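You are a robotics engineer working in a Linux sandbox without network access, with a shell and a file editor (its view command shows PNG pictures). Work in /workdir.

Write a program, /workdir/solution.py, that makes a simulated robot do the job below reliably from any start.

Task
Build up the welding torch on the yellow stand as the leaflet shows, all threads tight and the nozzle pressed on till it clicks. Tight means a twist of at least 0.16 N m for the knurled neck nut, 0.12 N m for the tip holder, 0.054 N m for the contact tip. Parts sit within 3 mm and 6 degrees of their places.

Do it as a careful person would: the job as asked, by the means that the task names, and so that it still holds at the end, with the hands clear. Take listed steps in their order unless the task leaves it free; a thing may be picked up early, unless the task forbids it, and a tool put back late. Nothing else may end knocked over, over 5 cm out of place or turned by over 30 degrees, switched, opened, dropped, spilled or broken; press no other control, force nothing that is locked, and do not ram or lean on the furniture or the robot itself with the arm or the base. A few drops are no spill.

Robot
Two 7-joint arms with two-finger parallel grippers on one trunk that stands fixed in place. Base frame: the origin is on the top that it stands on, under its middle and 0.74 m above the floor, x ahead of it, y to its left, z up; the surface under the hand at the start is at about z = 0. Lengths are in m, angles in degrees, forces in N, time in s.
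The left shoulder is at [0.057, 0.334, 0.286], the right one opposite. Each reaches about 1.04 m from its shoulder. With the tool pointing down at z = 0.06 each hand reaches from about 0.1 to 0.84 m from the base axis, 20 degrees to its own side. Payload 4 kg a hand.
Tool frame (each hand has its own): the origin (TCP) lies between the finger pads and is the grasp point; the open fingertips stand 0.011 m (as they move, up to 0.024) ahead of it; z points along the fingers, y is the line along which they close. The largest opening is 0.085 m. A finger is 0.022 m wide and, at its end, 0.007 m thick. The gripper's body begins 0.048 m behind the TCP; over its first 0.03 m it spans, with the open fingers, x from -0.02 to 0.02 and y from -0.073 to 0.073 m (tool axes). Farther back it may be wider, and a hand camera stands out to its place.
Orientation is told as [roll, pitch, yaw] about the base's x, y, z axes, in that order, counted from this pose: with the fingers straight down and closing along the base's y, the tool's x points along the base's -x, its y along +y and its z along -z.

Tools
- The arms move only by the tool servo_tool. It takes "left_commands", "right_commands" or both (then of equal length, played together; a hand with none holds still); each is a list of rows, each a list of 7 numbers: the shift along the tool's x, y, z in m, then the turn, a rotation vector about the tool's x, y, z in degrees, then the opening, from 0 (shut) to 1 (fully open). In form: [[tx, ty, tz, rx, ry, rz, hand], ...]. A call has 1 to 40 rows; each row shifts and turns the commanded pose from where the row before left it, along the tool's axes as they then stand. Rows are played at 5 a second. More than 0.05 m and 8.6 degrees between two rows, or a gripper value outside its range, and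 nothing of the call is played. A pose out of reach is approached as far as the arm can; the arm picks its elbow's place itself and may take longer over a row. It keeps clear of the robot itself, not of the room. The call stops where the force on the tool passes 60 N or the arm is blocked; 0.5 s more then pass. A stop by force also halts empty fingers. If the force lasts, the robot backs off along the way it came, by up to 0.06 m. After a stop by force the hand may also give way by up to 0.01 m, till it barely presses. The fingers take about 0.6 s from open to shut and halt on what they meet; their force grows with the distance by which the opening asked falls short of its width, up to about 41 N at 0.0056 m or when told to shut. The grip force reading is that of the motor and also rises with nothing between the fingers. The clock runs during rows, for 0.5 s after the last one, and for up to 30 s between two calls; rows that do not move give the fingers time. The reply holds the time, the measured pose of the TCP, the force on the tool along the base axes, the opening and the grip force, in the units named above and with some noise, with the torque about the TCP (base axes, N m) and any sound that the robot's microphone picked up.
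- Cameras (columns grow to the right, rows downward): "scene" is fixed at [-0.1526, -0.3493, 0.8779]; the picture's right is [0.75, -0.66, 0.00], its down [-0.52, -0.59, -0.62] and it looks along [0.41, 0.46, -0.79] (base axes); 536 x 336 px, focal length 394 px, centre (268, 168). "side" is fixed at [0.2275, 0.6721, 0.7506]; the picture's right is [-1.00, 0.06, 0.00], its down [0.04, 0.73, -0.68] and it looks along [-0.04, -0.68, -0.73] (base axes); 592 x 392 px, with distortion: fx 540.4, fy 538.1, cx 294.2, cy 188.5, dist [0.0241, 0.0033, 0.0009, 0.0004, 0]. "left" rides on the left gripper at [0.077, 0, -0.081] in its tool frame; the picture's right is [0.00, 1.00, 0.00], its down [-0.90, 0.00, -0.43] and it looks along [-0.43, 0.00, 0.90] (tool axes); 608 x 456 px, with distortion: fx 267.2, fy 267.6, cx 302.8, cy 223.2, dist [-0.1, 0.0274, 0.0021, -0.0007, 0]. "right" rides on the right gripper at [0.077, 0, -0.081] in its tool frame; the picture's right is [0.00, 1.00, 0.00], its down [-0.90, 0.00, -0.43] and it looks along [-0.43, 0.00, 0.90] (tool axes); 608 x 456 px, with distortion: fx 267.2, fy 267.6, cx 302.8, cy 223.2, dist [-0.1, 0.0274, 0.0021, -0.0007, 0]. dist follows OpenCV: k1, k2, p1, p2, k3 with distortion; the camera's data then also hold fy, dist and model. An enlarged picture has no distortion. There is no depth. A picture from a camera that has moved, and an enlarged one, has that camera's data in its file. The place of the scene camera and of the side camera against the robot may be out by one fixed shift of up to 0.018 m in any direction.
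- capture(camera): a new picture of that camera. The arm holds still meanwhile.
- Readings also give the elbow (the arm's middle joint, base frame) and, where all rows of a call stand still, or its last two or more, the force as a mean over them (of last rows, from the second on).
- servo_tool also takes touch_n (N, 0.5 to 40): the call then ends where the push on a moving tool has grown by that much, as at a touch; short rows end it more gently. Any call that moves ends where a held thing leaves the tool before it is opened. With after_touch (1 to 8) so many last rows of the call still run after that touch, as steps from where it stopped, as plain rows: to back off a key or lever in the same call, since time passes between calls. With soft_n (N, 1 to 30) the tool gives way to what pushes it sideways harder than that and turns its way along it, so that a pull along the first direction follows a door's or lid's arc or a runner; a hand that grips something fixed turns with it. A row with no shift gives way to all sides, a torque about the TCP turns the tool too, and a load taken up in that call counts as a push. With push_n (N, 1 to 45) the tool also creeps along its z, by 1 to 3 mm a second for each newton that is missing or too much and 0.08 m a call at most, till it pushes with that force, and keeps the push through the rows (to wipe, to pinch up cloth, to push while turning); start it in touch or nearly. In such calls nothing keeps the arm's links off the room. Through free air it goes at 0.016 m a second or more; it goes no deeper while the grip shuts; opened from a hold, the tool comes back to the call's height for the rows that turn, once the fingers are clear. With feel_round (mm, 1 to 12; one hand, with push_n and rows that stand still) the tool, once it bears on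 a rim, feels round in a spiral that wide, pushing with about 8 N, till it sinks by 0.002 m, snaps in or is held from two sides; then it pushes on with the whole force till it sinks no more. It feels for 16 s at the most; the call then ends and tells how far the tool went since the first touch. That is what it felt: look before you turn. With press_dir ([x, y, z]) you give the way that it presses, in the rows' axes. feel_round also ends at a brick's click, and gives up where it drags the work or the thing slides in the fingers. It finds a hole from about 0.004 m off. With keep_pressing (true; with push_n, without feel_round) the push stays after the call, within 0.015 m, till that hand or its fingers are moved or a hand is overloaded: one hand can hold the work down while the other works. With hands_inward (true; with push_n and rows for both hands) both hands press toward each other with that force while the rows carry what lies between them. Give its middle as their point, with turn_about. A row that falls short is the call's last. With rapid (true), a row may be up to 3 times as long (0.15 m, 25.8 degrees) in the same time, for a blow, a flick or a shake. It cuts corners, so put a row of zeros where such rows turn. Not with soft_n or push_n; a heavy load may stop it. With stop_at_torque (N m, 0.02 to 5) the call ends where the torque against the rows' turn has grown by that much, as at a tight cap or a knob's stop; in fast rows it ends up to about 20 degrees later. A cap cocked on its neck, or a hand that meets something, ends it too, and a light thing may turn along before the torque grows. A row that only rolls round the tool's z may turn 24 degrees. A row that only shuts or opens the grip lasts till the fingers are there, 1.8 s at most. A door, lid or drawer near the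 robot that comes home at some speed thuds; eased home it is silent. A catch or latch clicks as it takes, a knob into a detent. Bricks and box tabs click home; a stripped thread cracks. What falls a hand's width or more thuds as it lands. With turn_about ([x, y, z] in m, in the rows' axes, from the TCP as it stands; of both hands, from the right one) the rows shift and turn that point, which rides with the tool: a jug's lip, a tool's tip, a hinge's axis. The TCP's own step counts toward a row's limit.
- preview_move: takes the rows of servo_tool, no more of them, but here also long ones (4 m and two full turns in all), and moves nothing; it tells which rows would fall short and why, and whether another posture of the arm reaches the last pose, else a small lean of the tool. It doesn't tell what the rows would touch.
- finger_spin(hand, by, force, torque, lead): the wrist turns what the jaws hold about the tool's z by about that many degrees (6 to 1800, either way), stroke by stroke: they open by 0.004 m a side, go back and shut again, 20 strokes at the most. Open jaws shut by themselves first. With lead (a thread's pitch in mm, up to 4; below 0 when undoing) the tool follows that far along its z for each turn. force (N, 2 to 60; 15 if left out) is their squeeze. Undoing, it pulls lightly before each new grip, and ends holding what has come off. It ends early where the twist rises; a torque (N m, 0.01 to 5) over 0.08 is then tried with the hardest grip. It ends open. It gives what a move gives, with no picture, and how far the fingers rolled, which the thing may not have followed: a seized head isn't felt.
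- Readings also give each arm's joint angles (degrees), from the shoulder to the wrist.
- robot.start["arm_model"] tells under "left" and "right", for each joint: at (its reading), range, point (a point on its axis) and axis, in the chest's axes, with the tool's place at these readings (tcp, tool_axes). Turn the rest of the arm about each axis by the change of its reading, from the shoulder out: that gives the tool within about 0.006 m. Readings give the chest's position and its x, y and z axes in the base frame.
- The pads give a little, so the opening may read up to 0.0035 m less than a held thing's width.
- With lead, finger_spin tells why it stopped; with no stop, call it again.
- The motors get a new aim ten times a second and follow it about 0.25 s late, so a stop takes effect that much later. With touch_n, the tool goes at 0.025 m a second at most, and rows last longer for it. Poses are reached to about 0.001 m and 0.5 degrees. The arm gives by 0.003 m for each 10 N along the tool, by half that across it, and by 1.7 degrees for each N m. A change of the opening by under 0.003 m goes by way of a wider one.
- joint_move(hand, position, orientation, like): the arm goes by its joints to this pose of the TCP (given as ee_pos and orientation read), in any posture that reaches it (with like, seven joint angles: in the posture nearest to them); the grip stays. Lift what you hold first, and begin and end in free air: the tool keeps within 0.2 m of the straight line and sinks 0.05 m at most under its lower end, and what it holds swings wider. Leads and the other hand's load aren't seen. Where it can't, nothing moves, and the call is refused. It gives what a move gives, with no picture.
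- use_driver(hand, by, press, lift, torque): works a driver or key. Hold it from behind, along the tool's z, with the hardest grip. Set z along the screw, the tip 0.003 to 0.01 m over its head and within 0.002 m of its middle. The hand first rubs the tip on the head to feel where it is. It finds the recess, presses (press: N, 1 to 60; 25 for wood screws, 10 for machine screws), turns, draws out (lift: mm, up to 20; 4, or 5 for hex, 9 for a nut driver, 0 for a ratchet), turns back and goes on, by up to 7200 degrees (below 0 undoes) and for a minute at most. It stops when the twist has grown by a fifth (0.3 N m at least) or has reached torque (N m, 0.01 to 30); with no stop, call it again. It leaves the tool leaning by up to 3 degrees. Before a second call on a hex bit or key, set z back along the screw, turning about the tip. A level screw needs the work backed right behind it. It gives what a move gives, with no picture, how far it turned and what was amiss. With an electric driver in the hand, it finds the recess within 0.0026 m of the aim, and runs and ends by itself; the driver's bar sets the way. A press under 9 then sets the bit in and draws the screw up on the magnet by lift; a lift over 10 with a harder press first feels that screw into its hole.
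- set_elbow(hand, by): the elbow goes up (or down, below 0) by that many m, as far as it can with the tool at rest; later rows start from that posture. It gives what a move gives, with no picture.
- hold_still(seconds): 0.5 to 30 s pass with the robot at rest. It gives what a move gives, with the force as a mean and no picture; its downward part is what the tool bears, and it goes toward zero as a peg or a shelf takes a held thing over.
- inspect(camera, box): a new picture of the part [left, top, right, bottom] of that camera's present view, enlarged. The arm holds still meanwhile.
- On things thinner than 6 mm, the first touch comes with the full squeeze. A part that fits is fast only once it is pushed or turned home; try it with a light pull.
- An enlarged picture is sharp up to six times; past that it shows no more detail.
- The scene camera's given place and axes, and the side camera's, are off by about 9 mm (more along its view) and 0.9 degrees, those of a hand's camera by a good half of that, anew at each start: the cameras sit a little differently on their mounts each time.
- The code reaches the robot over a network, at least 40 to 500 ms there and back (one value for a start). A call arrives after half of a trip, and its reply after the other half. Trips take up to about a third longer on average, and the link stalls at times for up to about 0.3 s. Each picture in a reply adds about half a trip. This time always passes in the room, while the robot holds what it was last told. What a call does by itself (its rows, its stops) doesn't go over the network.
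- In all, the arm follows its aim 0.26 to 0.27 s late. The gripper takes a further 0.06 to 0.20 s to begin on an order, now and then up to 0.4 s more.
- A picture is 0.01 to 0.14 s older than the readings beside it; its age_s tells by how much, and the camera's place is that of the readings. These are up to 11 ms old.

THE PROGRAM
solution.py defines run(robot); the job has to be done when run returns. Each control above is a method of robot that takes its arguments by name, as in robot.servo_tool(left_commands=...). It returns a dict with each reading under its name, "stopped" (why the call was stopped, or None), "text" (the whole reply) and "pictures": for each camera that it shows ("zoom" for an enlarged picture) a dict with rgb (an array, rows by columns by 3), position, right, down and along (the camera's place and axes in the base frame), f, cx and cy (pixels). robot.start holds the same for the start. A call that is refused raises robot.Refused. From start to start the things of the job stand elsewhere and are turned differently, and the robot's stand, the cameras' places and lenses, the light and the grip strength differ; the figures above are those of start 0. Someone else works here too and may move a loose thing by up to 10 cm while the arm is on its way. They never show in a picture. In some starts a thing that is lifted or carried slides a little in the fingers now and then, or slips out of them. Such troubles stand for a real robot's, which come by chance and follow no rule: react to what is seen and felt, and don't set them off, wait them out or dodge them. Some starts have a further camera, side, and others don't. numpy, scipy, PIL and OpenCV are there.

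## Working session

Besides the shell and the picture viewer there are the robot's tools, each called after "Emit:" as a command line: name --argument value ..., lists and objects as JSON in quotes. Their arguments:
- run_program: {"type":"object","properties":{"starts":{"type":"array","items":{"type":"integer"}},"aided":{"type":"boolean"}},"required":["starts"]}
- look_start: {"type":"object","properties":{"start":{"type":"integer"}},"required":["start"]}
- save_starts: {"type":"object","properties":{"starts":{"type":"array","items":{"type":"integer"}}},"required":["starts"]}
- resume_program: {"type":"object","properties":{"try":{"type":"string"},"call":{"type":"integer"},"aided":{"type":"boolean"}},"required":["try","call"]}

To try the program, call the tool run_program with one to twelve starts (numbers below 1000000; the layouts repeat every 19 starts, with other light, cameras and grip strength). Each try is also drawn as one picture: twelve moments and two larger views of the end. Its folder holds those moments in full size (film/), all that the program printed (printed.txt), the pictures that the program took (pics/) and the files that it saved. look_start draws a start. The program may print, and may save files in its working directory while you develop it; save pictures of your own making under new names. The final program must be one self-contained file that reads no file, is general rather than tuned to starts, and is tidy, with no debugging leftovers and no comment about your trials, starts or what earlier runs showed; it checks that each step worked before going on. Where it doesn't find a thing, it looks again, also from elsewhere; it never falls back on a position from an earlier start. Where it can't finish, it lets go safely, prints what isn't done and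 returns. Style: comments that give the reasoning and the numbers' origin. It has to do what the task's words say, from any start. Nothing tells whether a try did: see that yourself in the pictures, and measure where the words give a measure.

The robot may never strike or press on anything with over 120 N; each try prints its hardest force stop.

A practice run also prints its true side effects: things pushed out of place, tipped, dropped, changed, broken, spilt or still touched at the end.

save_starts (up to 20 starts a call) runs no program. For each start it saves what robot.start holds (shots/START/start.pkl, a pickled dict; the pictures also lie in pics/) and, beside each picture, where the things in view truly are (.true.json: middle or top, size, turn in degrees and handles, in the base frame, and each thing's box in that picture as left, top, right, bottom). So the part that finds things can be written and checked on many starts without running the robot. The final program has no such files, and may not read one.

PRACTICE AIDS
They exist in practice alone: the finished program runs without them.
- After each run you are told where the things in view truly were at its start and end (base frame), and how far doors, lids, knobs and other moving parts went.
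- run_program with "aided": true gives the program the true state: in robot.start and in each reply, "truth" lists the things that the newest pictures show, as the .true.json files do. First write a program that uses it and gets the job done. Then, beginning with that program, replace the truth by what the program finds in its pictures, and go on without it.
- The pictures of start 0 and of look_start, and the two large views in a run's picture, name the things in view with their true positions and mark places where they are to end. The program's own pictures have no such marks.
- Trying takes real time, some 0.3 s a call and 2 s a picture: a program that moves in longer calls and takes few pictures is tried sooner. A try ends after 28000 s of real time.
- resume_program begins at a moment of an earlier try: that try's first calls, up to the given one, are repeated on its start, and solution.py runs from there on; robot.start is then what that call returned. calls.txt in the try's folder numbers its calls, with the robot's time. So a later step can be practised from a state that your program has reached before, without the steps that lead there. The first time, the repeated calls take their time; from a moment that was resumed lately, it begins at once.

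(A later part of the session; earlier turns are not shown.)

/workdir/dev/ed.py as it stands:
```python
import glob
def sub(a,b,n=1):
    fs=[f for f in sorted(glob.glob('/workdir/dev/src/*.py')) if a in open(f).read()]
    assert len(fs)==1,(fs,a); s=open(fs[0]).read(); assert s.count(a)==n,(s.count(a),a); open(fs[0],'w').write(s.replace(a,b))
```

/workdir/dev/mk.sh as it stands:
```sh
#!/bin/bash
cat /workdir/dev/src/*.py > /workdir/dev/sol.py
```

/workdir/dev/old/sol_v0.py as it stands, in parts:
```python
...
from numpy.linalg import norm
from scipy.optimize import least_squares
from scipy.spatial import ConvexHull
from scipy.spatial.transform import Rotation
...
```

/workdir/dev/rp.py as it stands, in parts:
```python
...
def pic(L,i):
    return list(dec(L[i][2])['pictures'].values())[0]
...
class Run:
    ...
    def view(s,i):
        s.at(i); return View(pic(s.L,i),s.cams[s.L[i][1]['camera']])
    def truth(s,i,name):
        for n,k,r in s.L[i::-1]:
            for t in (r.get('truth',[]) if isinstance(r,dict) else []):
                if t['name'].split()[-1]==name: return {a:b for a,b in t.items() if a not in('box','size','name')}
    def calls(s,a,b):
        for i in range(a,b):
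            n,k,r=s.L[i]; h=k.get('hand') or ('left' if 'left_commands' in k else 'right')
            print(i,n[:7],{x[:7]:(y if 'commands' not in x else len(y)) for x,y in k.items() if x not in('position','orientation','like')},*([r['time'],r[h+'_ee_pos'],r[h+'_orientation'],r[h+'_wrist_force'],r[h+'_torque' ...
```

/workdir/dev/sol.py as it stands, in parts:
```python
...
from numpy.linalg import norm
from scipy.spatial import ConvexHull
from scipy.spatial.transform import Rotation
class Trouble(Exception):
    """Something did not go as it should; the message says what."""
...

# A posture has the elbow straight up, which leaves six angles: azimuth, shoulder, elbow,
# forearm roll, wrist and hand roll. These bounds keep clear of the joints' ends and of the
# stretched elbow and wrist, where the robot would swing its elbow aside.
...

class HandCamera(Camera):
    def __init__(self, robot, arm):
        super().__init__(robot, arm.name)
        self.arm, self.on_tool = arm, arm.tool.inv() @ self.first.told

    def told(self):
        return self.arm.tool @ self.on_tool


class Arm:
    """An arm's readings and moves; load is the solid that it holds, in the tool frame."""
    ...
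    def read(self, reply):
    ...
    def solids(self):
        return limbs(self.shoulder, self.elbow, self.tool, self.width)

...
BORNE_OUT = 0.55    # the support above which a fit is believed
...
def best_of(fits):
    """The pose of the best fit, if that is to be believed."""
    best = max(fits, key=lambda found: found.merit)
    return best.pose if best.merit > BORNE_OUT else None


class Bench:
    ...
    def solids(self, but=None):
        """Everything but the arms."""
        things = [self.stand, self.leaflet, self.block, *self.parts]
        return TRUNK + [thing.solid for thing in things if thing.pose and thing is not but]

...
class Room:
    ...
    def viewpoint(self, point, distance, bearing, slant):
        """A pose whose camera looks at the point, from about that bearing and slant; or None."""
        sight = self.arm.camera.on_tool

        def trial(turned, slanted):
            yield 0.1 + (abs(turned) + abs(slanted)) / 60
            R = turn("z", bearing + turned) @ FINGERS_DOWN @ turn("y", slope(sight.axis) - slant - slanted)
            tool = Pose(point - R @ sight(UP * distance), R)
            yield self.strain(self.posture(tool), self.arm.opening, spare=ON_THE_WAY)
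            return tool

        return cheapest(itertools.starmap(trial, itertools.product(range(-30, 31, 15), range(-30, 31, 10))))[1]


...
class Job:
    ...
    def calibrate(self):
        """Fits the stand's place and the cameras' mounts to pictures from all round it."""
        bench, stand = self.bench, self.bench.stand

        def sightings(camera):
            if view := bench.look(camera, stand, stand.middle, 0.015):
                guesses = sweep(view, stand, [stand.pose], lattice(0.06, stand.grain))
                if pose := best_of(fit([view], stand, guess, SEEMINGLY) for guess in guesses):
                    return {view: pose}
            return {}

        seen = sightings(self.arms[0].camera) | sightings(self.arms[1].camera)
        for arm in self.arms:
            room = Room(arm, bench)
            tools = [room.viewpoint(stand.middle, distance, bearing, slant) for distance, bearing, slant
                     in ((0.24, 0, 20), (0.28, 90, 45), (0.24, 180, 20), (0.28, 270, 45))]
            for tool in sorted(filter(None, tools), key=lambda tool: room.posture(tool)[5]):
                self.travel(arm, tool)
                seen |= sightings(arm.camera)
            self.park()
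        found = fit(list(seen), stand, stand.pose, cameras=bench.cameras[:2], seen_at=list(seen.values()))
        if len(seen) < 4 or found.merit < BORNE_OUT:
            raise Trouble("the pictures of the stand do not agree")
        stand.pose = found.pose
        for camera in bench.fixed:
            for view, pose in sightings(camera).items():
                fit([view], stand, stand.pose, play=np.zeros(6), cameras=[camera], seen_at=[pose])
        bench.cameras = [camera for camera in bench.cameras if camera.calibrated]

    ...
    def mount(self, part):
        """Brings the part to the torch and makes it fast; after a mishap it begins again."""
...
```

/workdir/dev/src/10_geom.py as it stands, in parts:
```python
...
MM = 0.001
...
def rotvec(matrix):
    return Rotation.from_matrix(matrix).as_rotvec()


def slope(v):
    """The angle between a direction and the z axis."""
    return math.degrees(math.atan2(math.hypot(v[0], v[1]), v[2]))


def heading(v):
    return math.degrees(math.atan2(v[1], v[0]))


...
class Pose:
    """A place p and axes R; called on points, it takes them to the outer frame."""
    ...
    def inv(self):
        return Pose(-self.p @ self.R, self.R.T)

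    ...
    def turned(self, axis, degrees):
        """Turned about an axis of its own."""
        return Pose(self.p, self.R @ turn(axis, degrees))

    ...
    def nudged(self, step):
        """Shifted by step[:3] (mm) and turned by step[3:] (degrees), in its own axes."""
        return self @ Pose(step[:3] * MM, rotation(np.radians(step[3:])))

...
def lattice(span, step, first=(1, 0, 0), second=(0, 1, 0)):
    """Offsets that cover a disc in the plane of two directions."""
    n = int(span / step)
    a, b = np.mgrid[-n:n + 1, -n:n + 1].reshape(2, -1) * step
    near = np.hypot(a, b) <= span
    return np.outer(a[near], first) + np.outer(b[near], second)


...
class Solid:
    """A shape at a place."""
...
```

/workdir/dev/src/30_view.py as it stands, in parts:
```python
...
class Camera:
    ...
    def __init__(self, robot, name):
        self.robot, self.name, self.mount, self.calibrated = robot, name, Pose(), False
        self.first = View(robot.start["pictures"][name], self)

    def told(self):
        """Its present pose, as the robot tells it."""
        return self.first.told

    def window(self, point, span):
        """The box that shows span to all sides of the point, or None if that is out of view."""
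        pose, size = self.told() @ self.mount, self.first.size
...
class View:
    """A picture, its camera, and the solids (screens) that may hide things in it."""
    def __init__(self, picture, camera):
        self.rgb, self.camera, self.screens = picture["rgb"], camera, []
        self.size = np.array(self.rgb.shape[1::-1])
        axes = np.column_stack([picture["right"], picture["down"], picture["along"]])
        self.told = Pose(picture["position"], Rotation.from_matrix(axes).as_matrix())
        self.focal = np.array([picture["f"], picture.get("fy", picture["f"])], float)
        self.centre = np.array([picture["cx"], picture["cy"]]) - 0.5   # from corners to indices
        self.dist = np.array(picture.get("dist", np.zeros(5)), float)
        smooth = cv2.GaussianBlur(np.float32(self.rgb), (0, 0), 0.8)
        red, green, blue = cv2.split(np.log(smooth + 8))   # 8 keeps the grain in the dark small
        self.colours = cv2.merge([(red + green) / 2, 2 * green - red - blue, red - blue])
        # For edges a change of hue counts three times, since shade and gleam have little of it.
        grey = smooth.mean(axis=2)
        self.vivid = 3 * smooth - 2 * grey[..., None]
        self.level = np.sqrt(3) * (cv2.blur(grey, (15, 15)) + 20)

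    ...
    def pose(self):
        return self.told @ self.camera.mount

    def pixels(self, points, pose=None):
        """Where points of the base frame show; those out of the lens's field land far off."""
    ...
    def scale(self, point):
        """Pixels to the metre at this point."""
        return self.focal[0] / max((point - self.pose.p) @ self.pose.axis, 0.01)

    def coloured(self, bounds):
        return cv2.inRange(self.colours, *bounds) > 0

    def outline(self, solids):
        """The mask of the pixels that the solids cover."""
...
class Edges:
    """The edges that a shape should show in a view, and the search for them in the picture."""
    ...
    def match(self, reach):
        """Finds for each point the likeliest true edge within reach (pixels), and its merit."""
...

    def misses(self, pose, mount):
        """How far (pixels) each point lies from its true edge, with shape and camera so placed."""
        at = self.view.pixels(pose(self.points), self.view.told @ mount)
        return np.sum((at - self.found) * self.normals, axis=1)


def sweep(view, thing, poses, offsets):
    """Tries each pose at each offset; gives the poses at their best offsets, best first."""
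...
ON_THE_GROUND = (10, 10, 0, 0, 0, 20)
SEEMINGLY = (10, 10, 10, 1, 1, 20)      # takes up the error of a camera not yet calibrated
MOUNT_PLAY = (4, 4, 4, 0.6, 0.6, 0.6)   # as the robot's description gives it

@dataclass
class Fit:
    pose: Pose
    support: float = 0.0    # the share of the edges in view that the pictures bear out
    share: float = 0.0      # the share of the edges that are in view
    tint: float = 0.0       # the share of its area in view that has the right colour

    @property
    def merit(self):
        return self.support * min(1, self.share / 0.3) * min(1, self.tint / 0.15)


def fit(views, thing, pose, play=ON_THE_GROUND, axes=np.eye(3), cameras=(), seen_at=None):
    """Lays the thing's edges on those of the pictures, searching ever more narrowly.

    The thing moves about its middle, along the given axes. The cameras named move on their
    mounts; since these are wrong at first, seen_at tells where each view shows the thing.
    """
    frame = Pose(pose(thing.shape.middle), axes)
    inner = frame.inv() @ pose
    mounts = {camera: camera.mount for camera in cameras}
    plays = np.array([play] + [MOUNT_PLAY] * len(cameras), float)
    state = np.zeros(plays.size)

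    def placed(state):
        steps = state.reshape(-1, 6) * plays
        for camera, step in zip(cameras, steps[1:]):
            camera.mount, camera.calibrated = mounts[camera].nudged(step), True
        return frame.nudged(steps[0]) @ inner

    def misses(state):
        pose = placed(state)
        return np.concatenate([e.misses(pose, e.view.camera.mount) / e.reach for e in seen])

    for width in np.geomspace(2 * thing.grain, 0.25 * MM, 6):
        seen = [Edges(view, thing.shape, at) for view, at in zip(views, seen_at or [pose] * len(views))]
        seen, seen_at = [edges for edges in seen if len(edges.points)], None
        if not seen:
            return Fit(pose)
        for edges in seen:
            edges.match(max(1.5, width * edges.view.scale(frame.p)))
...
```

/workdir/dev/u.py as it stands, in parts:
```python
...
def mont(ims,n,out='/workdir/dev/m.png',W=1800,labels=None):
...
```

View /workdir/dev/m.png

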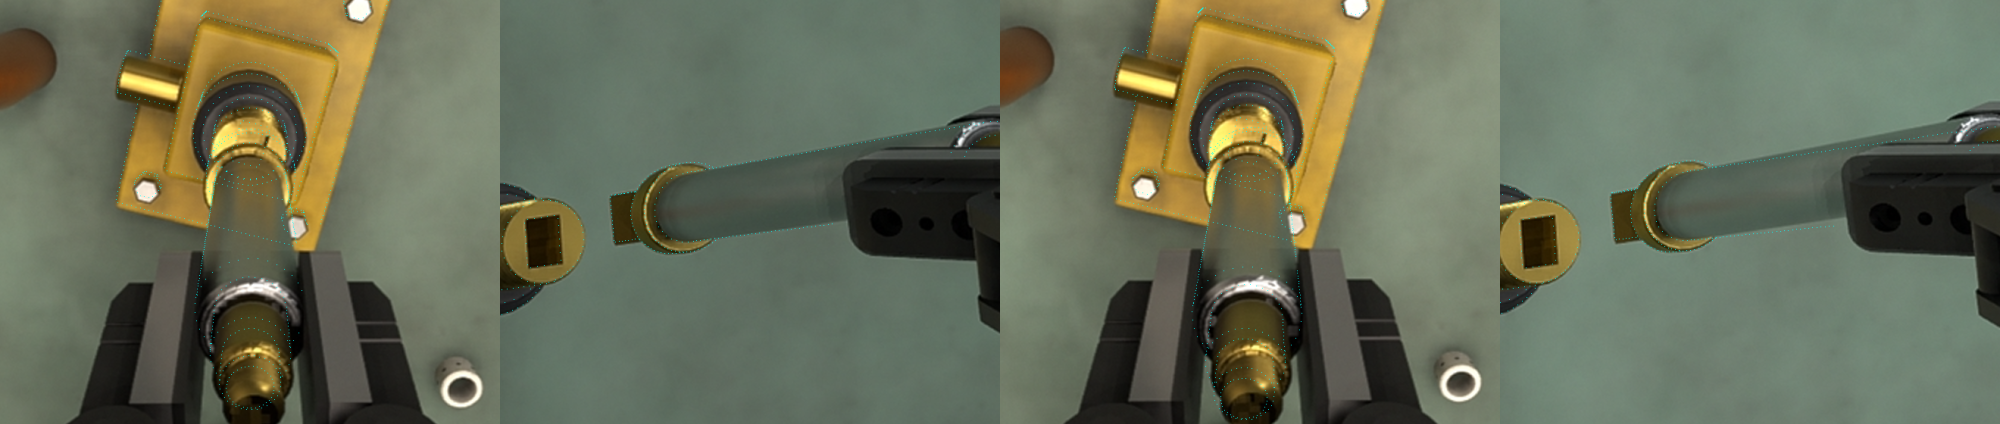

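```bash
cd /workdir/dev; export OMP_NUM_THREADS=1 OPENBLAS_NUM_THREADS=1; cat > v7.py <<'EOF'
from rp import *
import sys
for name in sys.argv[1:]:
    R=Run(name); st=R.bench.stand; print(name,st.pose.p)
    for i in range(10,41):
        if R.L[i][0]!='inspect' or R.L[i][1]['camera'] not in('left','right'): continue
        v=R.view(i); v.screens=[s for a in R.arms.values() for s in a.solids[:2]]; a=R.arms[v.camera.name]
        f=fit([v],st,st.pose,SEEMINGLY); d=st.middle-v.pose.p
        print(i,v.camera.name,f'd{norm(d):.2f} head{heading(-d):.0f} slant{slope(-d):.0f}',(f.pose(st.shape.middle)-st.middle)*1e3,np.degrees(rotvec(st.pose.R.T@f.pose.R)).round(2),round(f.support,2),(a.tool.inv()@v.told).p*1e3)
EOF
python3 v7.py 019_start5 019_start12 018_start9 018_start14
```

```text
019_start5 [ 0.4419 -0.1106  0.    ]
11 left d0.66 head91 slant36 [ 0.0593 -1.0815 -1.4485] [ 0.41 -0.07  0.  ] 0.71 [ 78.878   -0.0262 -81.4129]
12 right d0.57 head-93 slant17 [-0.1285 -0.4704  1.4005] [-0.38 -0.47  0.16] 0.72 [ 76.1439   0.5496 -81.3377]
15 left d0.28 head95 slant46 [ 0.1369 -0.2566 -0.0103] [ 0.42 -0.01 -0.04] 0.67 [ 76.6254   1.7647 -81.6845]
17 left d0.22 head7 slant16 [ 0.357   0.011  -0.3609] [ 0.06 -0.25  0.06] 0.84 [ 78.98     0.4332 -81.6527]
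19 left d0.26 head-98 slant34 [ 0.2334  1.0576 -0.8245] [-0.25  0.08  0.02] 0.7 [ 76.9916  -1.8436 -82.0894]
21 left d0.24 head173 slant25 [0.0728 0.1276 0.3489] [ 0.03  0.24 -0.09] 0.72 [ 75.0644  -0.6573 -81.7521]
26 right d0.25 head176 slant33 [-2.7017  0.0684  2.4156] [0.18 0.51 0.23] 0.69 [ 77.4009  -0.6515 -81.5357]
28 right d0.29 head97 slant36 [-2.1305  0.5278  2.1677] [ 0.67 -0.09  0.21] 0.7 [ 76.2007  -0.7629 -81.0832]
30 right d0.24 head7 slant14 [-2.0853 -0.5873  2.7937] [-0.16 -0.57  0.22] 0.82 [ 76.3177   0.7384 -81.5813]
32 right d0.28 head-97 slant43 [-2.7496 -0.5056  1.4489] [-0.96  0.19  0.23] 0.68 [ 77.5218   0.8174 -81.5539]
019_start12 [ 0.2404 -0.1405  0.    ]
10 left d0.71 head64 slant40 [-0.6983 -1.685  -2.266 ] [0.27 0.45 0.  ] 0.7 [ 77.7089  -0.7662 -81.2189]
11 left d0.71 head64 slant40 [-0.8357 -1.868  -2.3613] [0.36 0.27 0.09] 0.66 [ 77.7089  -0.7662 -81.2189]
12 right d0.60 head-35 slant23 [-0.2753 -0.0329 -0.7564] [ 0.19 -0.26 -0.03] 0.7 [ 76.7652   0.7284 -81.5625]
15 left d0.29 head89 slant48 [0.7716 0.5888 0.4014] [-0.08  0.13  0.03] 0.71 [ 77.5017   1.2139 -81.951 ]
17 left d0.24 head-0 slant20 [0.5578 0.524  0.5168] [-0.6   0.08  0.09] 0.72 [ 78.1687  -0.7644 -81.4818]
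19 left d0.28 head-95 slant35 [0.6462 0.4525 0.4523] [ 0.02 -0.12  0.09] 0.72 [ 76.027   -1.     -81.7532]
21 left d0.25 head170 slant23 [0.122  1.2204 0.6451] [-0.35 -0.14  0.05] 0.72 [ 76.0546   0.7481 -82.0038]
26 right d0.24 head174 slant21 [-0.4849 -0.5343 -0.1033] [ 0.13  0.09 -0.06] 0.73 [ 76.7128  -0.5398 -81.5426]
28 right d0.29 head91 slant46 [-0.4012 -0.7955 -0.1588] [ 0.18 -0.    0.06] 0.69 [ 76.1018   0.1854 -81.1782]
30 right d0.24 head5 slant19 [-0.7348 -0.5083 -0.1543] [-0.36 -0.12 -0.06] 0.74 [ 76.8106   0.7555 -81.5365]
32 right d0.28 head-94 slant24 [-0.4413 -1.3088  0.6207] [-0.13 -0.33  0.03] 0.73 [ 77.5134  -0.1681 -81.4267]
018_start9 [ 0.5395 -0.1079  0.    ]
10 left d0.68 head105 slant36 [ 0.5004 -1.9635 -2.5251] [ 0.34  0.1  -0.  ] 0.76 [ 76.3208  -1.8541 -82.1836]
11 left d0.68 head105 slant36 [ 0.2942 -0.9791 -1.3203] [ 0.46  0.16 -0.  ] 0.68 [ 76.3208  -1.8541 -82.1836]
12 right d0.58 head-119 slant20 [ 0.0313 -0.3511  0.6678] [-0.5   0.32  0.07] 0.7 [ 77.768    0.4884 -80.8816]
15 left d0.28 head91 slant46 [ 0.0206  0.2426 -0.1023] [ 0.31 -0.02 -0.13] 0.64 [ 78.5356  -0.7131 -82.203 ]
17 left d0.24 head5 slant21 [-0.0542 -0.0386 -0.1753] [ 0.1   0.07 -0.02] 0.74 [ 76.1333  -1.9173 -81.8796]
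19 left d0.28 head-88 slant15 [-0.0911  0.2229 -0.2631] [ 0.21  0.02 -0.03] 0.74 [ 75.1359   0.5245 -81.989 ]
22 left d0.24 head-179 slant20 [-0.0582 -0.0243  0.1434] [ 0.07 -0.02 -0.04] 0.78 [ 77.4992   1.5547 -81.6722]
28 right d0.24 head165 slant21 [-0.4135 -1.6874  3.3248] [-1.8  -1.19  0.28] 0.58 [ 75.7948   0.0235 -81.3579]
30 right d0.28 head89 slant47 [0.3163 1.4695 3.8682] [ 0.09 -0.24  0.25] 0.65 [ 76.621    1.068  -81.1782]
32 right d0.25 head2 slant22 [ 2.7071 -0.6425  4.6053] [-0.25  0.36  0.22] 0.76 [ 77.9835   0.1801 -81.0775]
34 right d0.28 head-89 slant46 [ 2.8824 -4.2184  3.5041] [-0.17  0.19  0.29] 0.7 [ 77.4228  -1.1981 -81.1573]
018_start14 [ 0.5391 -0.11    0.    ]
11 left d0.67 head104 slant37 [0.0716 0.1128 0.0672] [0.02 0.   0.04] 0.69 [ 78.1101   1.1002 -81.7739]
12 right d0.58 head-122 slant20 [ 0.6416  1.3088 -3.7258] [-0.04  0.16 -0.04] 0.69 [ 76.0048   0.0359 -81.4413]
15 left d0.27 head98 slant45 [-3.3008 -2.5274 -0.6709] [ 0.57 -0.41  0.22] 0.64 [ 75.6585   0.7561 -81.4236]
17 left d0.23 head-5 slant15 [ 0.5182  2.1584 -1.7294] [ 2.01 -0.3   0.04] 0.59 [ 77.75     1.0926 -81.8506]
19 left d0.28 head-99 slant27 [ 1.7881  1.3062 -3.5592] [-0.36 -0.95 -0.06] 0.34 [ 77.9525  -0.8519 -81.9171]
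22 left d0.24 head-174 slant26 [ 2.3784 -3.1312 -2.2428] [-3.63 -1.38  0.1 ] 0.44 [ 75.9573  -0.9636 -81.9878]
29 right d0.24 head176 slant25 [ 0.0123 -0.0039  0.0146] [ 0.    0.2  -0.02] 0.72 [ 77.6094  -0.1903 -81.3741]
31 right d0.27 head99 slant45 [-0.0145  0.1056  0.3297] [ 0.28 -0.05 -0.07] 0.65 [ 76.5009  -0.7104 -81.2949]
33 right d0.23 head-2 slant14 [-0.0374  0.0072 -0.4123] [-0.03  0.04  0.05] 0.84 [ 75.9084   0.0732 -81.5197]
35 right d0.28 head-96 slant46 [ 0.0967  1.544  -1.0675] [-0.47  0.32  0.07] 0.68 [ 77.0317   0.5319 -81.4102]
```

```bash
cd /workdir/dev; export OMP_NUM_THREADS=1 OPENBLAS_NUM_THREADS=1; cat > v8.py <<'EOF'
from rp import *
import sys
for name in sys.argv[1:]:
    R=Run(name); print(name)
    for h,a in R.arms.items():
        A=[];B=[];Q=[];I=[];last=None
        for i,(n,k,r) in enumerate(R.L):
            if isinstance(r,dict) and 'left_ee_pos' in r: a.read(r)
            if n in('inspect','capture') and k['camera']==h:
                p=list(r['pictures'].values())[0]
                if last is not None and norm(last-a.tool.p)<0.003: continue
                last=a.tool.p; A.append(np.c_[a.tool.R,np.eye(3)]); B.append(np.array(p['position'])-a.tool.p); I.append((i,r.get('time'),a.tool.p))
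        x=np.linalg.lstsq(np.vstack(A),np.concatenate(B),rcond=None)[0]; res=(np.concatenate(B)-np.vstack(A)@x).reshape(-1,3)
        print(h,len(A),'on tool',x[:3]*1e3,'world',x[3:]*1e3,'res',res.std(0)*1e3)
        if name=='019_start5' and h=='left':
            for i,e in zip(I,res): print('   ',i,(e*1e3).round(1))
print({k:v for k,v in R.L[15][2].items() if k not in('pictures','truth')}); print({k:v for k,v in pic(R.L,15).items() if k!='rgb'})
EOF
python3 v8.py 019_start5 019_start12 018_start9 018_start14
```

```text
019_start5
left 30 on tool [ 76.9403  -0.0747 -81.5638] world [ 1.8339 -0.4437  0.3428] res [0.1698 0.1786 0.1773]
    (5, None, array([0.393 , 0.2836, 0.4902])) [0.  0.1 0.2]
    (15, None, array([0.4208, 0.0012, 0.1976])) [ 0.   0.2 -0.1]
    (17, None, array([ 0.4366, -0.0989,  0.1834])) [ 0.2 -0.1 -0.1]
    (19, None, array([ 0.42 , -0.172,  0.209])) [-0.1  0.3  0.2]
    (21, None, array([ 0.4044, -0.096 ,  0.186 ])) [ 0.1 -0.1 -0.3]
    (39, None, array([0.393 , 0.283 , 0.4904])) [0.3 0.1 0. ]
    (229, None, array([ 0.4717, -0.0087,  0.1639])) [-0.   0.1  0.2]
    (236, None, array([0.2585, 0.0086, 0.1652])) [ 0.   0.1 -0.1]
    (245, None, array([0.2508, 0.0026, 0.1651])) [ 0.1  0.1 -0. ]
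    (268, None, array([0.3932, 0.2832, 0.4905])) [ 0.3 -0.1  0.1]
    (285, None, array([0.256 , 0.0033, 0.1647])) [0.3 0.  0.1]
    (292, None, array([ 0.422 , -0.1088,  0.1669])) [-0.1 -0.2 -0. ]
    (312, None, array([ 0.4213, -0.1103,  0.163 ])) [ 0.  -0.2  0.1]
    (351, None, array([ 0.5272, -0.2932,  0.1665])) [ 0.1 -0.2 -0.3]
    (359, None, array([ 0.5263, -0.2866,  0.1645])) [ 0.2 -0.1 -0.4]
    (379, None, array([0.3934, 0.2834, 0.4904])) [-0.1  0.1  0.2]
    (400, None, array([ 0.4987, -0.2552,  0.344 ])) [-0.4 -0.   0.1]
    (420, None, array([ 0.703 , -0.188 ,  0.3098])) [-0.  -0.1 -0.1]
    (433, None, array([ 0.5177, -0.2918,  0.1634])) [0.1 0.4 0. ]
    (453, None, array([0.3933, 0.2833, 0.4904])) [-0.1 -0.1  0.1]
    (474, None, array([ 0.498 , -0.2586,  0.3447])) [-0.1  0.1 -0.1]
    (480, None, array([ 0.5243, -0.2889,  0.165 ])) [ 0.   0.  -0.2]
    (500, None, array([0.3931, 0.2834, 0.4905])) [-0.2 -0.3 -0.2]
    (521, None, array([ 0.5013, -0.2565,  0.3448])) [ 0.  -0.2  0.1]
    (527, None, array([ 0.5233, -0.2898,  0.1648])) [-0.  -0.4  0. ]
    (547, None, array([0.3931, 0.2833, 0.4905])) [0.2 0.2 0.2]
    (568, None, array([ 0.4994, -0.2577,  0.3431])) [-0.3  0.1  0.2]
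    (574, None, array([ 0.5267, -0.2914,  0.1644])) [ 0.  -0.1  0.1]
    (594, None, array([0.3934, 0.2838, 0.4905])) [-0.4 -0.1  0.3]
    (615, None, array([ 0.4986, -0.2584,  0.3482])) [-0.1  0.2 -0.3]
right 28 on tool [ 76.8361   0.0618 -81.5076] world [-0.6318 -0.7815 -0.1775] res [0.1957 0.2492 0.1875]
019_start12
left 19 on tool [ 76.8822  -0.0598 -81.5231] world [1.2958 0.6866 0.2872] res [0.2105 0.1784 0.1772]
right 23 on tool [ 76.8956  -0.0133 -81.5114] world [ 0.0319 -0.8075 -0.0639] res [0.1788 0.1271 0.2339]
018_start9
left 6 on tool [ 76.9098  -0.0909 -81.4213] world [-0.6236  1.7248  0.3772] res [0.1081 0.1708 0.1515]
right 6 on tool [ 76.9252   0.0381 -81.5435] world [ 1.0988 -0.3947 -0.3266] res [0.064  0.2266 0.1093]
018_start14
left 6 on tool [ 76.8556   0.0357 -81.3505] world [ 0.847  -1.092   0.6077] res [0.0721 0.0575 0.1107]
right 6 on tool [ 76.7473  -0.0065 -81.4434] world [-0.7468 -0.1629 -0.0845] res [0.1494 0.1215 0.0907]
{'stopped': None, 'text': '2.28 times; it has an f, cx and cy of its own', '2.28 times; it has an f, cx and cy of its own': ''}
{'position': array([0.5177, 0.0851, 0.2456]), 'right': array([1.    , 0.0044, 0.0018]), 'down': array([ 0.0018, -0.7076,  0.7066]), 'along': array([ 0.0045, -0.7066, -0.7076]), 'f': 608.1, 'cx': 309.1, 'cy': 227.3, 'age_s': 0.115}
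```

```bash
cd /workdir/dev; export OMP_NUM_THREADS=1 OPENBLAS_NUM_THREADS=1; cat > v9.py <<'EOF'
from rp import *
import sys
for name in sys.argv[1:]:
    R=Run(name); print(name)
    for h,a in R.arms.items():
        A=[];B=[];last=None
        for i,(n,k,r) in enumerate(R.L):
            if isinstance(r,dict) and 'left_ee_pos' in r: a.read(r)
            if n in('inspect','capture') and k['camera']==h:
                p=list(r['pictures'].values())[0]
                Rc=Rotation.from_matrix(np.column_stack([p['right'],p['down'],p['along']])).as_matrix()
                A.append(np.c_[a.tool.R,np.eye(3)]); B.append(np.degrees(rotvec(Rc@(a.tool.R@a.camera.on_tool.R).T)))
        x=np.linalg.lstsq(np.vstack(A),np.concatenate(B),rcond=None)[0]; res=(np.concatenate(B)-np.vstack(A)@x).reshape(-1,3)
        print(h,len(A),'on tool',x[:3],'world',x[3:],'res',res.std(0),a.camera.on_tool.R[:,2])
EOF
python3 v9.py 019_start5 019_start12 018_start9 018_start14
```

```text
019_start5
left 124 on tool [-0.0641 -0.0219  0.1134] world [-0.0625 -0.0415  0.0929] res [0.0253 0.0322 0.0267] [-0.4303 -0.0003  0.9027]
right 106 on tool [-0.1128  0.0579  0.121 ] world [-0.0184 -0.0291  0.1116] res [0.0408 0.0313 0.0412] [-0.431  -0.001   0.9023]
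019_start12
left 54 on tool [-0.0743 -0.0316 -0.028 ] world [-0.0779  0.026  -0.0241] res [0.0254 0.0318 0.0299] [-0.4299 -0.0013  0.9029]
right 65 on tool [-0.1038  0.0145 -0.0642] world [-0.0546  0.0194 -0.0702] res [0.0309 0.0334 0.0416] [-0.4304 -0.0021  0.9026]
018_start9
left 14 on tool [0.0683 0.0281 0.0433] world [ 0.0905 -0.0092  0.0841] res [0.0149 0.0277 0.037 ] [-0.4308  0.0012  0.9024]
right 14 on tool [ 0.0571 -0.0131  0.0663] world [ 0.1019 -0.0181  0.0328] res [0.0416 0.0157 0.0375] [-0.4308  0.0011  0.9025]
018_start14
left 8 on tool [-0.0188 -0.0558  0.0477] world [0.0043 0.0652 0.0229] res [0.0183 0.0267 0.0179] [-0.4292  0.0005  0.9032]
right 9 on tool [-0.007  -0.0058  0.0904] world [-0.027   0.0604  0.0582] res [0.0157 0.0398 0.0236] [-0.43    0.0008  0.9028]
```

```bash
cd /workdir/dev; export OMP_NUM_THREADS=1 OPENBLAS_NUM_THREADS=1; cat > e2.py <<'EOF'
from ed import sub
import re
s=open('src/30_view.py').read()
i=s.index('@dataclass\nclass Fit:')
s=s[:i]+'''@dataclass
class Fit:
    pose: Pose
    seen: list              # the edges, as they were found in each view
    support: float = 0.0    # the share of the edges in view that the pictures bear out
    share: float = 0.0      # the share of the edges that are in view
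    tint: float = 0.0       # the share of its area in view that has the right colour

    @property
    def merit(self):
        return self.support * min(1, self.share / 0.3) * min(1, self.tint / 0.12)


def fit(views, thing, pose, play=ON_THE_GROUND, axes=np.eye(3)):
    """Lays the thing's edges on those of the pictures, searching ever more narrowly.

    The thing moves about its middle, along the given axes.
    """
    frame = Pose(pose(thing.shape.middle), axes)
    inner, state = frame.inv() @ pose, np.zeros(6)

    def misses(state):
        pose = frame.nudged(state * play) @ inner
        return np.concatenate([edges.misses(pose) / edges.reach for edges in seen])

    for width in np.geomspace(2 * thing.grain, 0.25 * MM, 6):
        seen = [edges for view in views if len((edges := Edges(view, thing.shape, pose)).points)]
        if not seen:
            return Fit(pose, seen)
        for edges in seen:
            edges.match(max(1.5, width * edges.view.scale(frame.p)))
        merit, miss = np.concatenate([edges.merit for edges in seen]), misses(state)
        slopes = np.column_stack([(misses(state + 1e-4 * d) - miss) / 1e-4 for d in np.eye(6)])
        for _ in range(4):
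            # Least squares in which a point counts the less, the farther it lies off.
            weighted = slopes.T * (4 * merit / (1 + (3 * miss) ** 2))
            step = np.linalg.solve(weighted @ slopes + np.eye(6), weighted @ miss + state)
            state, miss = state - step, miss - slopes @ step
        pose = frame.nudged(state * play) @ inner
    area = seen[0].view.outline([Solid(thing.shape, pose)])
    tint = seen[0].view.coloured(thing.colour)[area].sum() / max(area.sum(), 1)
    return Fit(pose, seen, np.mean(merit * np.exp(-miss ** 2)), max(e.share for e in seen), tint)


def reconcile(seen, pose, play):
    """Moves a thing, and the cameras on their mounts, till the edges seen of it all agree.

    Gives the thing's pose and the median distance by which the edges still miss.
    """
    cameras = list(dict.fromkeys(edges.view.camera for edges in seen))
    plays = np.array([play] + [MOUNT_PLAY] * len(cameras))

    def placed(state):
        steps = state.reshape(-1, 6) * plays
        for camera, step in zip(cameras, steps[1:]):
            camera.mount, camera.calibrated = Pose().nudged(step), True
        return pose.nudged(steps[0])

    def misses(state):
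        at = placed(state)
        return np.concatenate([e.misses(at) * e.merit / e.view.scale(at.p) for e in seen])

    # An edge is found to about 0.2 mm.
    state = least_squares(lambda state: np.r_[misses(state) / (0.2 * MM), state],
                          np.zeros(plays.size), loss="soft_l1").x
    return placed(state), np.median(np.abs(misses(state)))

'''
open('src/30_view.py','w').write(s)
sub('''    def misses(self, pose, mount):
        """How far (pixels) each point lies from its true edge, with shape and camera so placed."""
        at = self.view.pixels(pose(self.points), self.view.told @ mount)
        return np.sum((at - self.found) * self.normals, axis=1)
''','''    def misses(self, pose):
        """How far (pixels) each point lies from its true edge, with the shape so placed."""
        return np.sum((self.view.pixels(pose(self.points)) - self.found) * self.normals, axis=1)
''')
sub("from scipy.spatial import ConvexHull","from scipy.optimize import least_squares\nfrom scipy.spatial import ConvexHull")
sub('''        self.first = View(robot.start["pictures"][name], self)

    def told(self):
        """Its present pose, as the robot tells it."""
        return self.first.told
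''','''        self.first = View(robot.start["pictures"][name], self)

    def told(self):
        """Its present pose, as the robot tells it."""
        picture = self.robot.start["pictures"][self.name]
        axes = np.column_stack([picture["right"], picture["down"], picture["along"]])
        return Pose(picture["position"], Rotation.from_matrix(axes).as_matrix())
''')
sub('''        self.size = np.array(self.rgb.shape[1::-1])
        axes = np.column_stack([picture["right"], picture["down"], picture["along"]])
        self.told = Pose(picture["position"], Rotation.from_matrix(axes).as_matrix())
''','''        self.size, self.told = np.array(self.rgb.shape[1::-1]), camera.told()
''')
sub('''class HandCamera(Camera):
    def __init__(self, robot, arm):
        super().__init__(robot, arm.name)
        self.arm, self.on_tool = arm, arm.tool.inv() @ self.first.told

    def told(self):
        return self.arm.tool @ self.on_tool
''','''class HandCamera(Camera):
    """Its place follows from the tool's; that in its pictures differs from it by up to 2 mm."""

    def __init__(self, robot, arm):
        self.arm = arm
        super().__init__(robot, arm.name)

    def told(self):
        return self.arm.tool @ SIGHT
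''')
sub('''        sight = self.arm.camera.on_tool

        def trial''','''        def trial''')
sub('slope(sight.axis)','slope(SIGHT.axis)'); sub('R @ sight(','R @ SIGHT(')
sub('''
# A posture has the elbow''','''SIGHT = Pose((0.077, 0, -0.081)).turned("y", -25.5).turned("z", 90)   # a hand camera, on its tool

# A posture has the elbow''')
sub('''    """The pose of the best fit, if that is to be believed."""
    best = max(fits, key=lambda found: found.merit)
    return best.pose if best.merit > BORNE_OUT else None
''','''    """The pose of the best fit, if that is to be believed."""
    best = max(fits, key=lambda found: found.merit)
    return best.pose if best.merit > BORNE_OUT else None
''')
sub('''                guesses = sweep(view, stand, [stand.pose], lattice(0.06, stand.grain))
                if pose := best_of(fit([view], stand, guess, SEEMINGLY) for guess in guesses):
                    return {view: pose}
            return {}

        seen = sightings(self.arms[0].camera) | sightings(self.arms[1].camera)
''','''                guess = sweep(view, stand, [stand.pose], lattice(0.06, stand.grain))[0]
                found = fit([view], stand, fit([view], stand, guess, SEEMINGLY).pose, SEEMINGLY)
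                if found.merit > BORNE_OUT:
                    return found.seen
            return []

        seen = sightings(self.arms[0].camera) + sightings(self.arms[1].camera)
''')
sub("seen |= sightings","seen += sightings")
sub('''        found = fit(list(seen), stand, stand.pose, cameras=bench.cameras[:2], seen_at=list(seen.values()))
        if len(seen) < 4 or found.merit < BORNE_OUT:
            raise Trouble("the pictures of the stand do not agree")
        stand.pose = found.pose
        for camera in bench.fixed:
            for view, pose in sightings(camera).items():
                fit([view], stand, stand.pose, play=np.zeros(6), cameras=[camera], seen_at=[pose])
''','''        if len(seen) < 4:
            raise Trouble("the stand does not show well from close by")
        stand.pose, miss = reconcile(seen, stand.pose, ON_THE_GROUND)
        if miss > MM:
            raise Trouble("the pictures of the stand do not agree")
        for camera in bench.fixed:
            if seen := sightings(camera):
                reconcile(seen, stand.pose, np.zeros(6))
''')
EOF
python3 e2.py; ./mk.sh; cat > v10.py <<'EOF'
from rp import *
import sys,time
def calib(R,mode=0):
    st=R.bench.stand; seen=[]; fixed=[]
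    for c in R.cams.values(): c.mount=Pose()
    end=next(i for i in range(14,99) if R.L[i][0]=='capture')
    for i in range(11,end):
        if R.L[i][0]!='inspect': continue
        v=view(R,i,mode); v.screens=[s for a in R.arms.values() for s in a.solids[:2]]
        g=sweep(v,st,[st.pose],lattice(0.06,st.grain))[0]; f=fit([v],st,fit([v],st,g,SEEMINGLY).pose,SEEMINGLY)
        if f.merit>BORNE_OUT: (seen if v.camera.name in R.arms else fixed).extend(f.seen)
        else: print('bad',i,f.merit)
    t=time.time(); st.pose,m=reconcile(seen,st.pose,ON_THE_GROUND)
    print(mode,st.pose.p,round(heading(st.pose.R[:,0]),2),f'miss {m*1e3:.3f} {time.time()-t:.1f}s',*[f'{c.name} {np.round(c.mount.p*1e3,1)} {np.round(np.degrees(rotvec(c.mount.R)),2)}' for c in R.bench.cameras[:2]])
    for e in fixed: reconcile([e],st.pose,np.zeros(6))
def view(R,i,mode):
    v=R.view(i)
    if mode==1: p=pic(R.L,i); v.told=Pose(v.told.p,Rotation.from_matrix(np.column_stack([p['right'],p['down'],p['along']])).as_matrix())
    return v
if __name__=='__main__':
  for name in sys.argv[1:]:
    R=Run(name); print(name)
    for mode in (0,1):
        calib(R,mode); E={}
        for i,n,c in re.findall(r'#(\d+) t\d+ reco (\w+) (\w\w) OK',R.txt)[:45]:
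            i=int(i); th=R.parts.get(n) or (R.bench.block if n=='block' else None); t=R.truth(i,n)
            if not th or not t or t['tilt']>5: continue
            v=view(R,i,mode); P=Pose([*t['centre'][:2],t['foot_top_z'][0]]).turned('z',t['yaw'])
            f=fit([v],th,sweep(v,th,[P],lattice(0.012,th.grain))[0]); E.setdefault(c+('near' if norm(v.pose.p-P.p)<0.4 else ''),[]).append((f.pose.p-P.p)[:2]*1e3)
        print('    ',{c:(len(e),np.mean(e,0).round(1).tolist(),np.std(e,0).round(1).tolist()) for c,e in sorted(E.items())})
EOF
python3 v10.py 019_start5 018_start9 > o1.txt 2>&1 & python3 v10.py 019_start12  018_start14; wait; cat o1.txt
```

```text
019_start12
0 [ 0.24 -0.14  0.  ] -89.95 miss 0.292 0.2s left [ 8.9 -4.9 -1.1] [-0.01 -0.16 -0.32] right [ 0.3 -0.2 -5.2] [ 0.88  0.2  -0.43]
     {'le': (8, [1.5, 0.7], [1.5, 1.4]), 'ri': (9, [-0.2, 1.0], [1.6, 2.2]), 'rinear': (2, [-0.7, -0.7], [0.1, 0.0]), 'sc': (2, [2.2, -4.2], [0.4, 0.3])}
1 [ 0.2398 -0.1405  0.    ] -90.05 miss 0.265 0.2s left [ 8.9 -4.7 -1.4] [ 0.06 -0.14 -0.24] right [ 0.2 -0.3 -5.1] [ 0.83  0.23 -0.34]
     {'le': (8, [0.5, -0.9], [1.8, 1.0]), 'ri': (9, [-0.4, 0.9], [1.2, 2.1]), 'rinear': (2, [-0.6, -0.8], [0.1, 0.0]), 'sc': (2, [1.4, -4.7], [0.4, 0.3])}
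018_start14
0 [ 0.5402 -0.1097  0.    ] -0.05 miss 0.231 0.2s left [ 2.2 -3.4  4.3] [ 0.07 -0.41 -0.05] right [-5.8 -0.2  2.9] [-0.38  0.15 -0.09]
     {'sc': (3, [2.4, -0.5], [2.0, 1.5]), 'si': (5, [0.7, 1.1], [3.2, 1.9])}
1 [ 0.5399 -0.1098  0.    ] -0.08 miss 0.254 0.2s left [ 2.2 -3.   4.4] [ 0.15 -0.42  0.05] right [-5.8  0.4  3. ] [-0.26  0.1   0.02]
     {'sc': (3, [1.7, -0.3], [1.5, 1.1]), 'si': (5, [0.4, 1.0], [3.0, 1.9])}
019_start5
0 [ 0.4401 -0.1099  0.    ] 0.13 miss 0.249 0.2s left [ 0.2  2.2 11.9] [-0.04  0.27 -0.05] right [-0.2  1.3  0.1] [-0.28  0.13  0.22]
     {'le': (10, [0.1, 0.2], [0.4, 0.8]), 'lenear': (1, [-0.4, 0.4], [0.0, 0.0]), 'ri': (11, [-0.5, 0.4], [0.6, 0.8]), 'rinear': (4, [0.5, -0.0], [0.2, 0.3]), 'sc': (9, [2.0, -0.1], [2.5, 1.2])}
1 [ 0.4403 -0.1101  0.    ] 0.05 miss 0.232 0.2s left [ 0.6  2.3 11.9] [-0.02  0.15  0.04] right [0.1 1.2 0.2] [-0.31  0.01  0.27]
     {'le': (10, [0.5, 0.1], [0.5, 0.9]), 'lenear': (1, [-0.0, 0.0], [0.0, 0.0]), 'ri': (11, [0.4, 1.0], [0.5, 0.5]), 'rinear': (4, [0.5, -0.0], [0.2, 0.4]), 'sc': (9, [2.2, -0.5], [2.6, 1.3])}
018_start9
0 [ 0.54   -0.1099  0.    ] -0.04 miss 0.263 0.2s left [-1.1 -0.6 -0.1] [-0.07  0.05  0.37] right [ 0.2 -5.7  1.3] [-0.2   0.02  0.63]
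     {'le': (1, [-1.5, 0.4], [0.0, 0.0]), 'ri': (3, [-0.0, -1.0], [0.5, 0.2]), 'sc': (3, [-0.8, 0.3], [8.0, 4.0])}
1 [ 0.54   -0.1096  0.    ] -0.01 miss 0.261 0.2s left [-1.5 -0.3 -0.1] [-0.02  0.11  0.37] right [-0.2 -5.8  1.2] [-0.22  0.09  0.63]
     {'le': (1, [-0.4, 1.3], [0.0, 0.0]), 'ri': (3, [-2.7, 0.5], [2.9, 0.3]), 'sc': (3, [-0.7, 0.6], [7.9, 3.9])}
```

```bash
cd /workdir/dev; export OMP_NUM_THREADS=1 OPENBLAS_NUM_THREADS=1; sed -n '19,36p' ../runs/019_start12/printed.txt | cut -c1-150; python3 -c "
from rp import *
R=Run('019_start12'); R.calls(55,66); print(R.L[59][2]['text'][-420:])
ids=[i for i in range(60,125) if R.L[i][0]=='capture']
mont([pic(R.L,i)['rgb'] for i in ids[:8]],4,labels=ids,W=2000)
"
```

```text
   #59 t145 servo r [0.2813, -0.2156, 0.2226] F [0.3, -0.4, 0.0] T [0.0, 0.01, 0.0] w 0.0001 heard: thud stopped in row 36 (right hand): the held thin
The torch neck: it slipped out of the fingers.
 #63 t149 meas neck ri+sc NO s0.18 sh0.97 c0.38 alt0.00 [ 0.2412 -0.1405  0.136 ] tilt1.1 err [-122.8   45.5  126. ] T92 0.2s
 #66 t157 meas neck sc NO s0.17 sh0.84 c0.19 alt0.00 [ 0.2407 -0.1405  0.1374] tilt1.4 err [-123.3   45.5  127.4] T92 0.1s
 #70 t157 reco block sc OK s0.81 sh0.80 c0.60 alt0.00 [ 0.2274 -0.4641  0.012 ] tilt0.0 err [ 1.4 -4.1  0. ] T0 0.3s
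 #71 t157 reco neck ri NO s0.35 sh0.10 c0.00 alt0.00 [ 0.2262 -0.4816  0.065 ] tilt0.0 err [-137.8 -295.6   55. ] T92 0.2s
 #72 t157 reco neck sc NO s0.07 sh0.86 c0.00 alt0.00 [ 0.2157 -0.4954  0.065 ] tilt0.0 err [-148.3 -309.4   55. ] T92 0.1s
 #73 t157 reco neck sc NO s0.04 sh0.90 c0.00 alt0.00 [ 0.2365 -0.4206  0.065 ] tilt0.0 err [-127.5 -234.6   55. ] T92 0.1s
 #74 t157 reco neck ri NO s0.00 sh0.00 c0.00 alt0.00 [ 0.2384 -0.1125  0.0506] tilt0.0 err [-125.6   73.5   40.6] T92 1.1s
 #75 t157 reco neck ri NO s0.38 sh0.37 c0.00 alt0.00 [ 0.2719 -0.4503  0.041 ] tilt0.0 err [ -92.1 -264.3   31. ] T92 1.1s
 #81 t171 reco block sc OK s0.81 sh0.80 c0.60 alt0.00 [ 0.2269 -0.4637  0.012 ] tilt0.0 err [ 0.9 -3.7  0. ] T0 0.3s
 #82 t171 reco neck sc NO s0.09 sh0.85 c0.00 alt0.00 [ 0.2179 -0.4966  0.065 ] tilt0.0 err [-146.1 -310.6   55. ] T92 0.1s
 #83 t171 reco neck sc NO s0.04 sh0.91 c0.00 alt0.00 [ 0.2368 -0.4206  0.065 ] tilt0.0 err [-127.2 -234.6   55. ] T92 0.2s
 #84 t171 reco neck le NO s0.41 sh0.36 c0.58 alt0.38 [ 0.2485 -0.1378  0.0506] tilt0.0 err [-115.5   48.2   40.6] T92 1.1s
 #85 t171 reco neck ri NO s0.51 sh0.28 c0.61 alt0.33 [ 0.279  -0.1785  0.0193] tilt92.0 err [-85.    7.5   9.3] T92 1.2s
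 #86 t171 reco neck ri NO s0.44 sh0.42 c0.00 alt0.00 [ 0.2848 -0.4237  0.041 ] tilt0.0 err [ -79.2 -237.7   31. ] T92 1.1s
 #90 t188 reco block le OK s0.90 sh1.00 c0.93 alt0.00 [ 0.2267 -0.4612  0.012 ] tilt0.0 err [ 0.7 -1.2  0. ] T0 0.3s
 #91 t188 reco neck le NO s0.06 sh0.95 c0.00 alt0.00 [ 0.2091 -0.4902  0.065 ] tilt0.0 err [-154.9 -304.2   55. ] T92 0.1s
55 servo_t {'right_c': 30, 'touch_n': 4} 131.6 [0.2096, -0.4943, 0.1078] [-0.1, -20.0, 80.7] [0.2, 0.5, -0.8] [0.02, 0.02, 0.0] 0.0268 None 
56 servo_t {'right_c': 3, 'touch_n': 4} 132.9 [0.2122, -0.4941, 0.107] [-0.1, -20.0, 80.2] [0.7, -0.9, 0.3] [0.01, 0.0, -0.03] 0.0268 None 
57 servo_t {'right_c': 2} 134.5 [0.2123, -0.4941, 0.1071] [-0.1, -20.0, 80.2] [0.0, -1.0, 0.3] [0.02, -0.01, -0.01] 0.0167 None 
58 servo_t {'right_c': 9} 137.0 [0.2116, -0.4966, 0.243] [-0.1, -20.0, 80.2] [0.3, 0.2, -0.7] [-0.01, 0.03, -0.02] 0.0167 None 
59 servo_t {'right_c': 40} 145.2 [0.2813, -0.2156, 0.2226] [0.6, -17.5, -117.1] [0.3, -0.4, 0.0] [0.0, 0.01, 0.0] 0.0001 stopped in row 36 (right hand) thud
60 servo_t {'right_c': 2} 146.8 [0.2816, -0.216, 0.2227] [0.6, -17.5, -117.2] [0.2, -0.1, 0.9] [-0.03, 0.01, 0.04] 0.0271 None 
61 servo_t {'right_c': 8} 149.2 [0.2815, -0.2167, 0.2992] [0.6, -17.5, -117.2] [0.4, -0.2, 0.6] [0.0, -0.03, 0.0] 0.0271 None 
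62 inspect {'camera': 'right', 'box': [54, 0, 361, 230]}
63 inspect {'camera': 'scene', 'box': [189, 126, 293, 190]}
64 servo_t {'right_c': 13} 153.5 [0.3421, -0.4824, 0.4121] [3.9, 6.8, 163.2] [0.5, -0.4, -0.4] [-0.01, 0.05, 0.01] 0.0271 None 
65 joint_m {'hand': 'right'} 156.7 [0.2284, -0.6214, 0.4914] [0.0, 20.0, 120.1] [0.4, -0.9, 0.6] [0.01, 0.01, 0.01] 0.0271 None 
1
right_gripper_force: 35.4
right_joint angles: [24.0, 10.6, -15.2, 115.2, 10.8, 70.8, 18.6]
right_elbow: [0.1321, -0.3061, 0.6986]
right joints allow a turn about the tool's z of: [200.0, -230.0]
chest position: [-0.0002, -0.0001, 0.2858]
chest axes: [[1.0, 0.0, 0.0], [0.0, 1.0, 0.0], [0.0, 0.0, 1.0]]
heard: thud
stopped in row 36 (right hand): the held thing left the tool; the commanded pose is now the measured one
```

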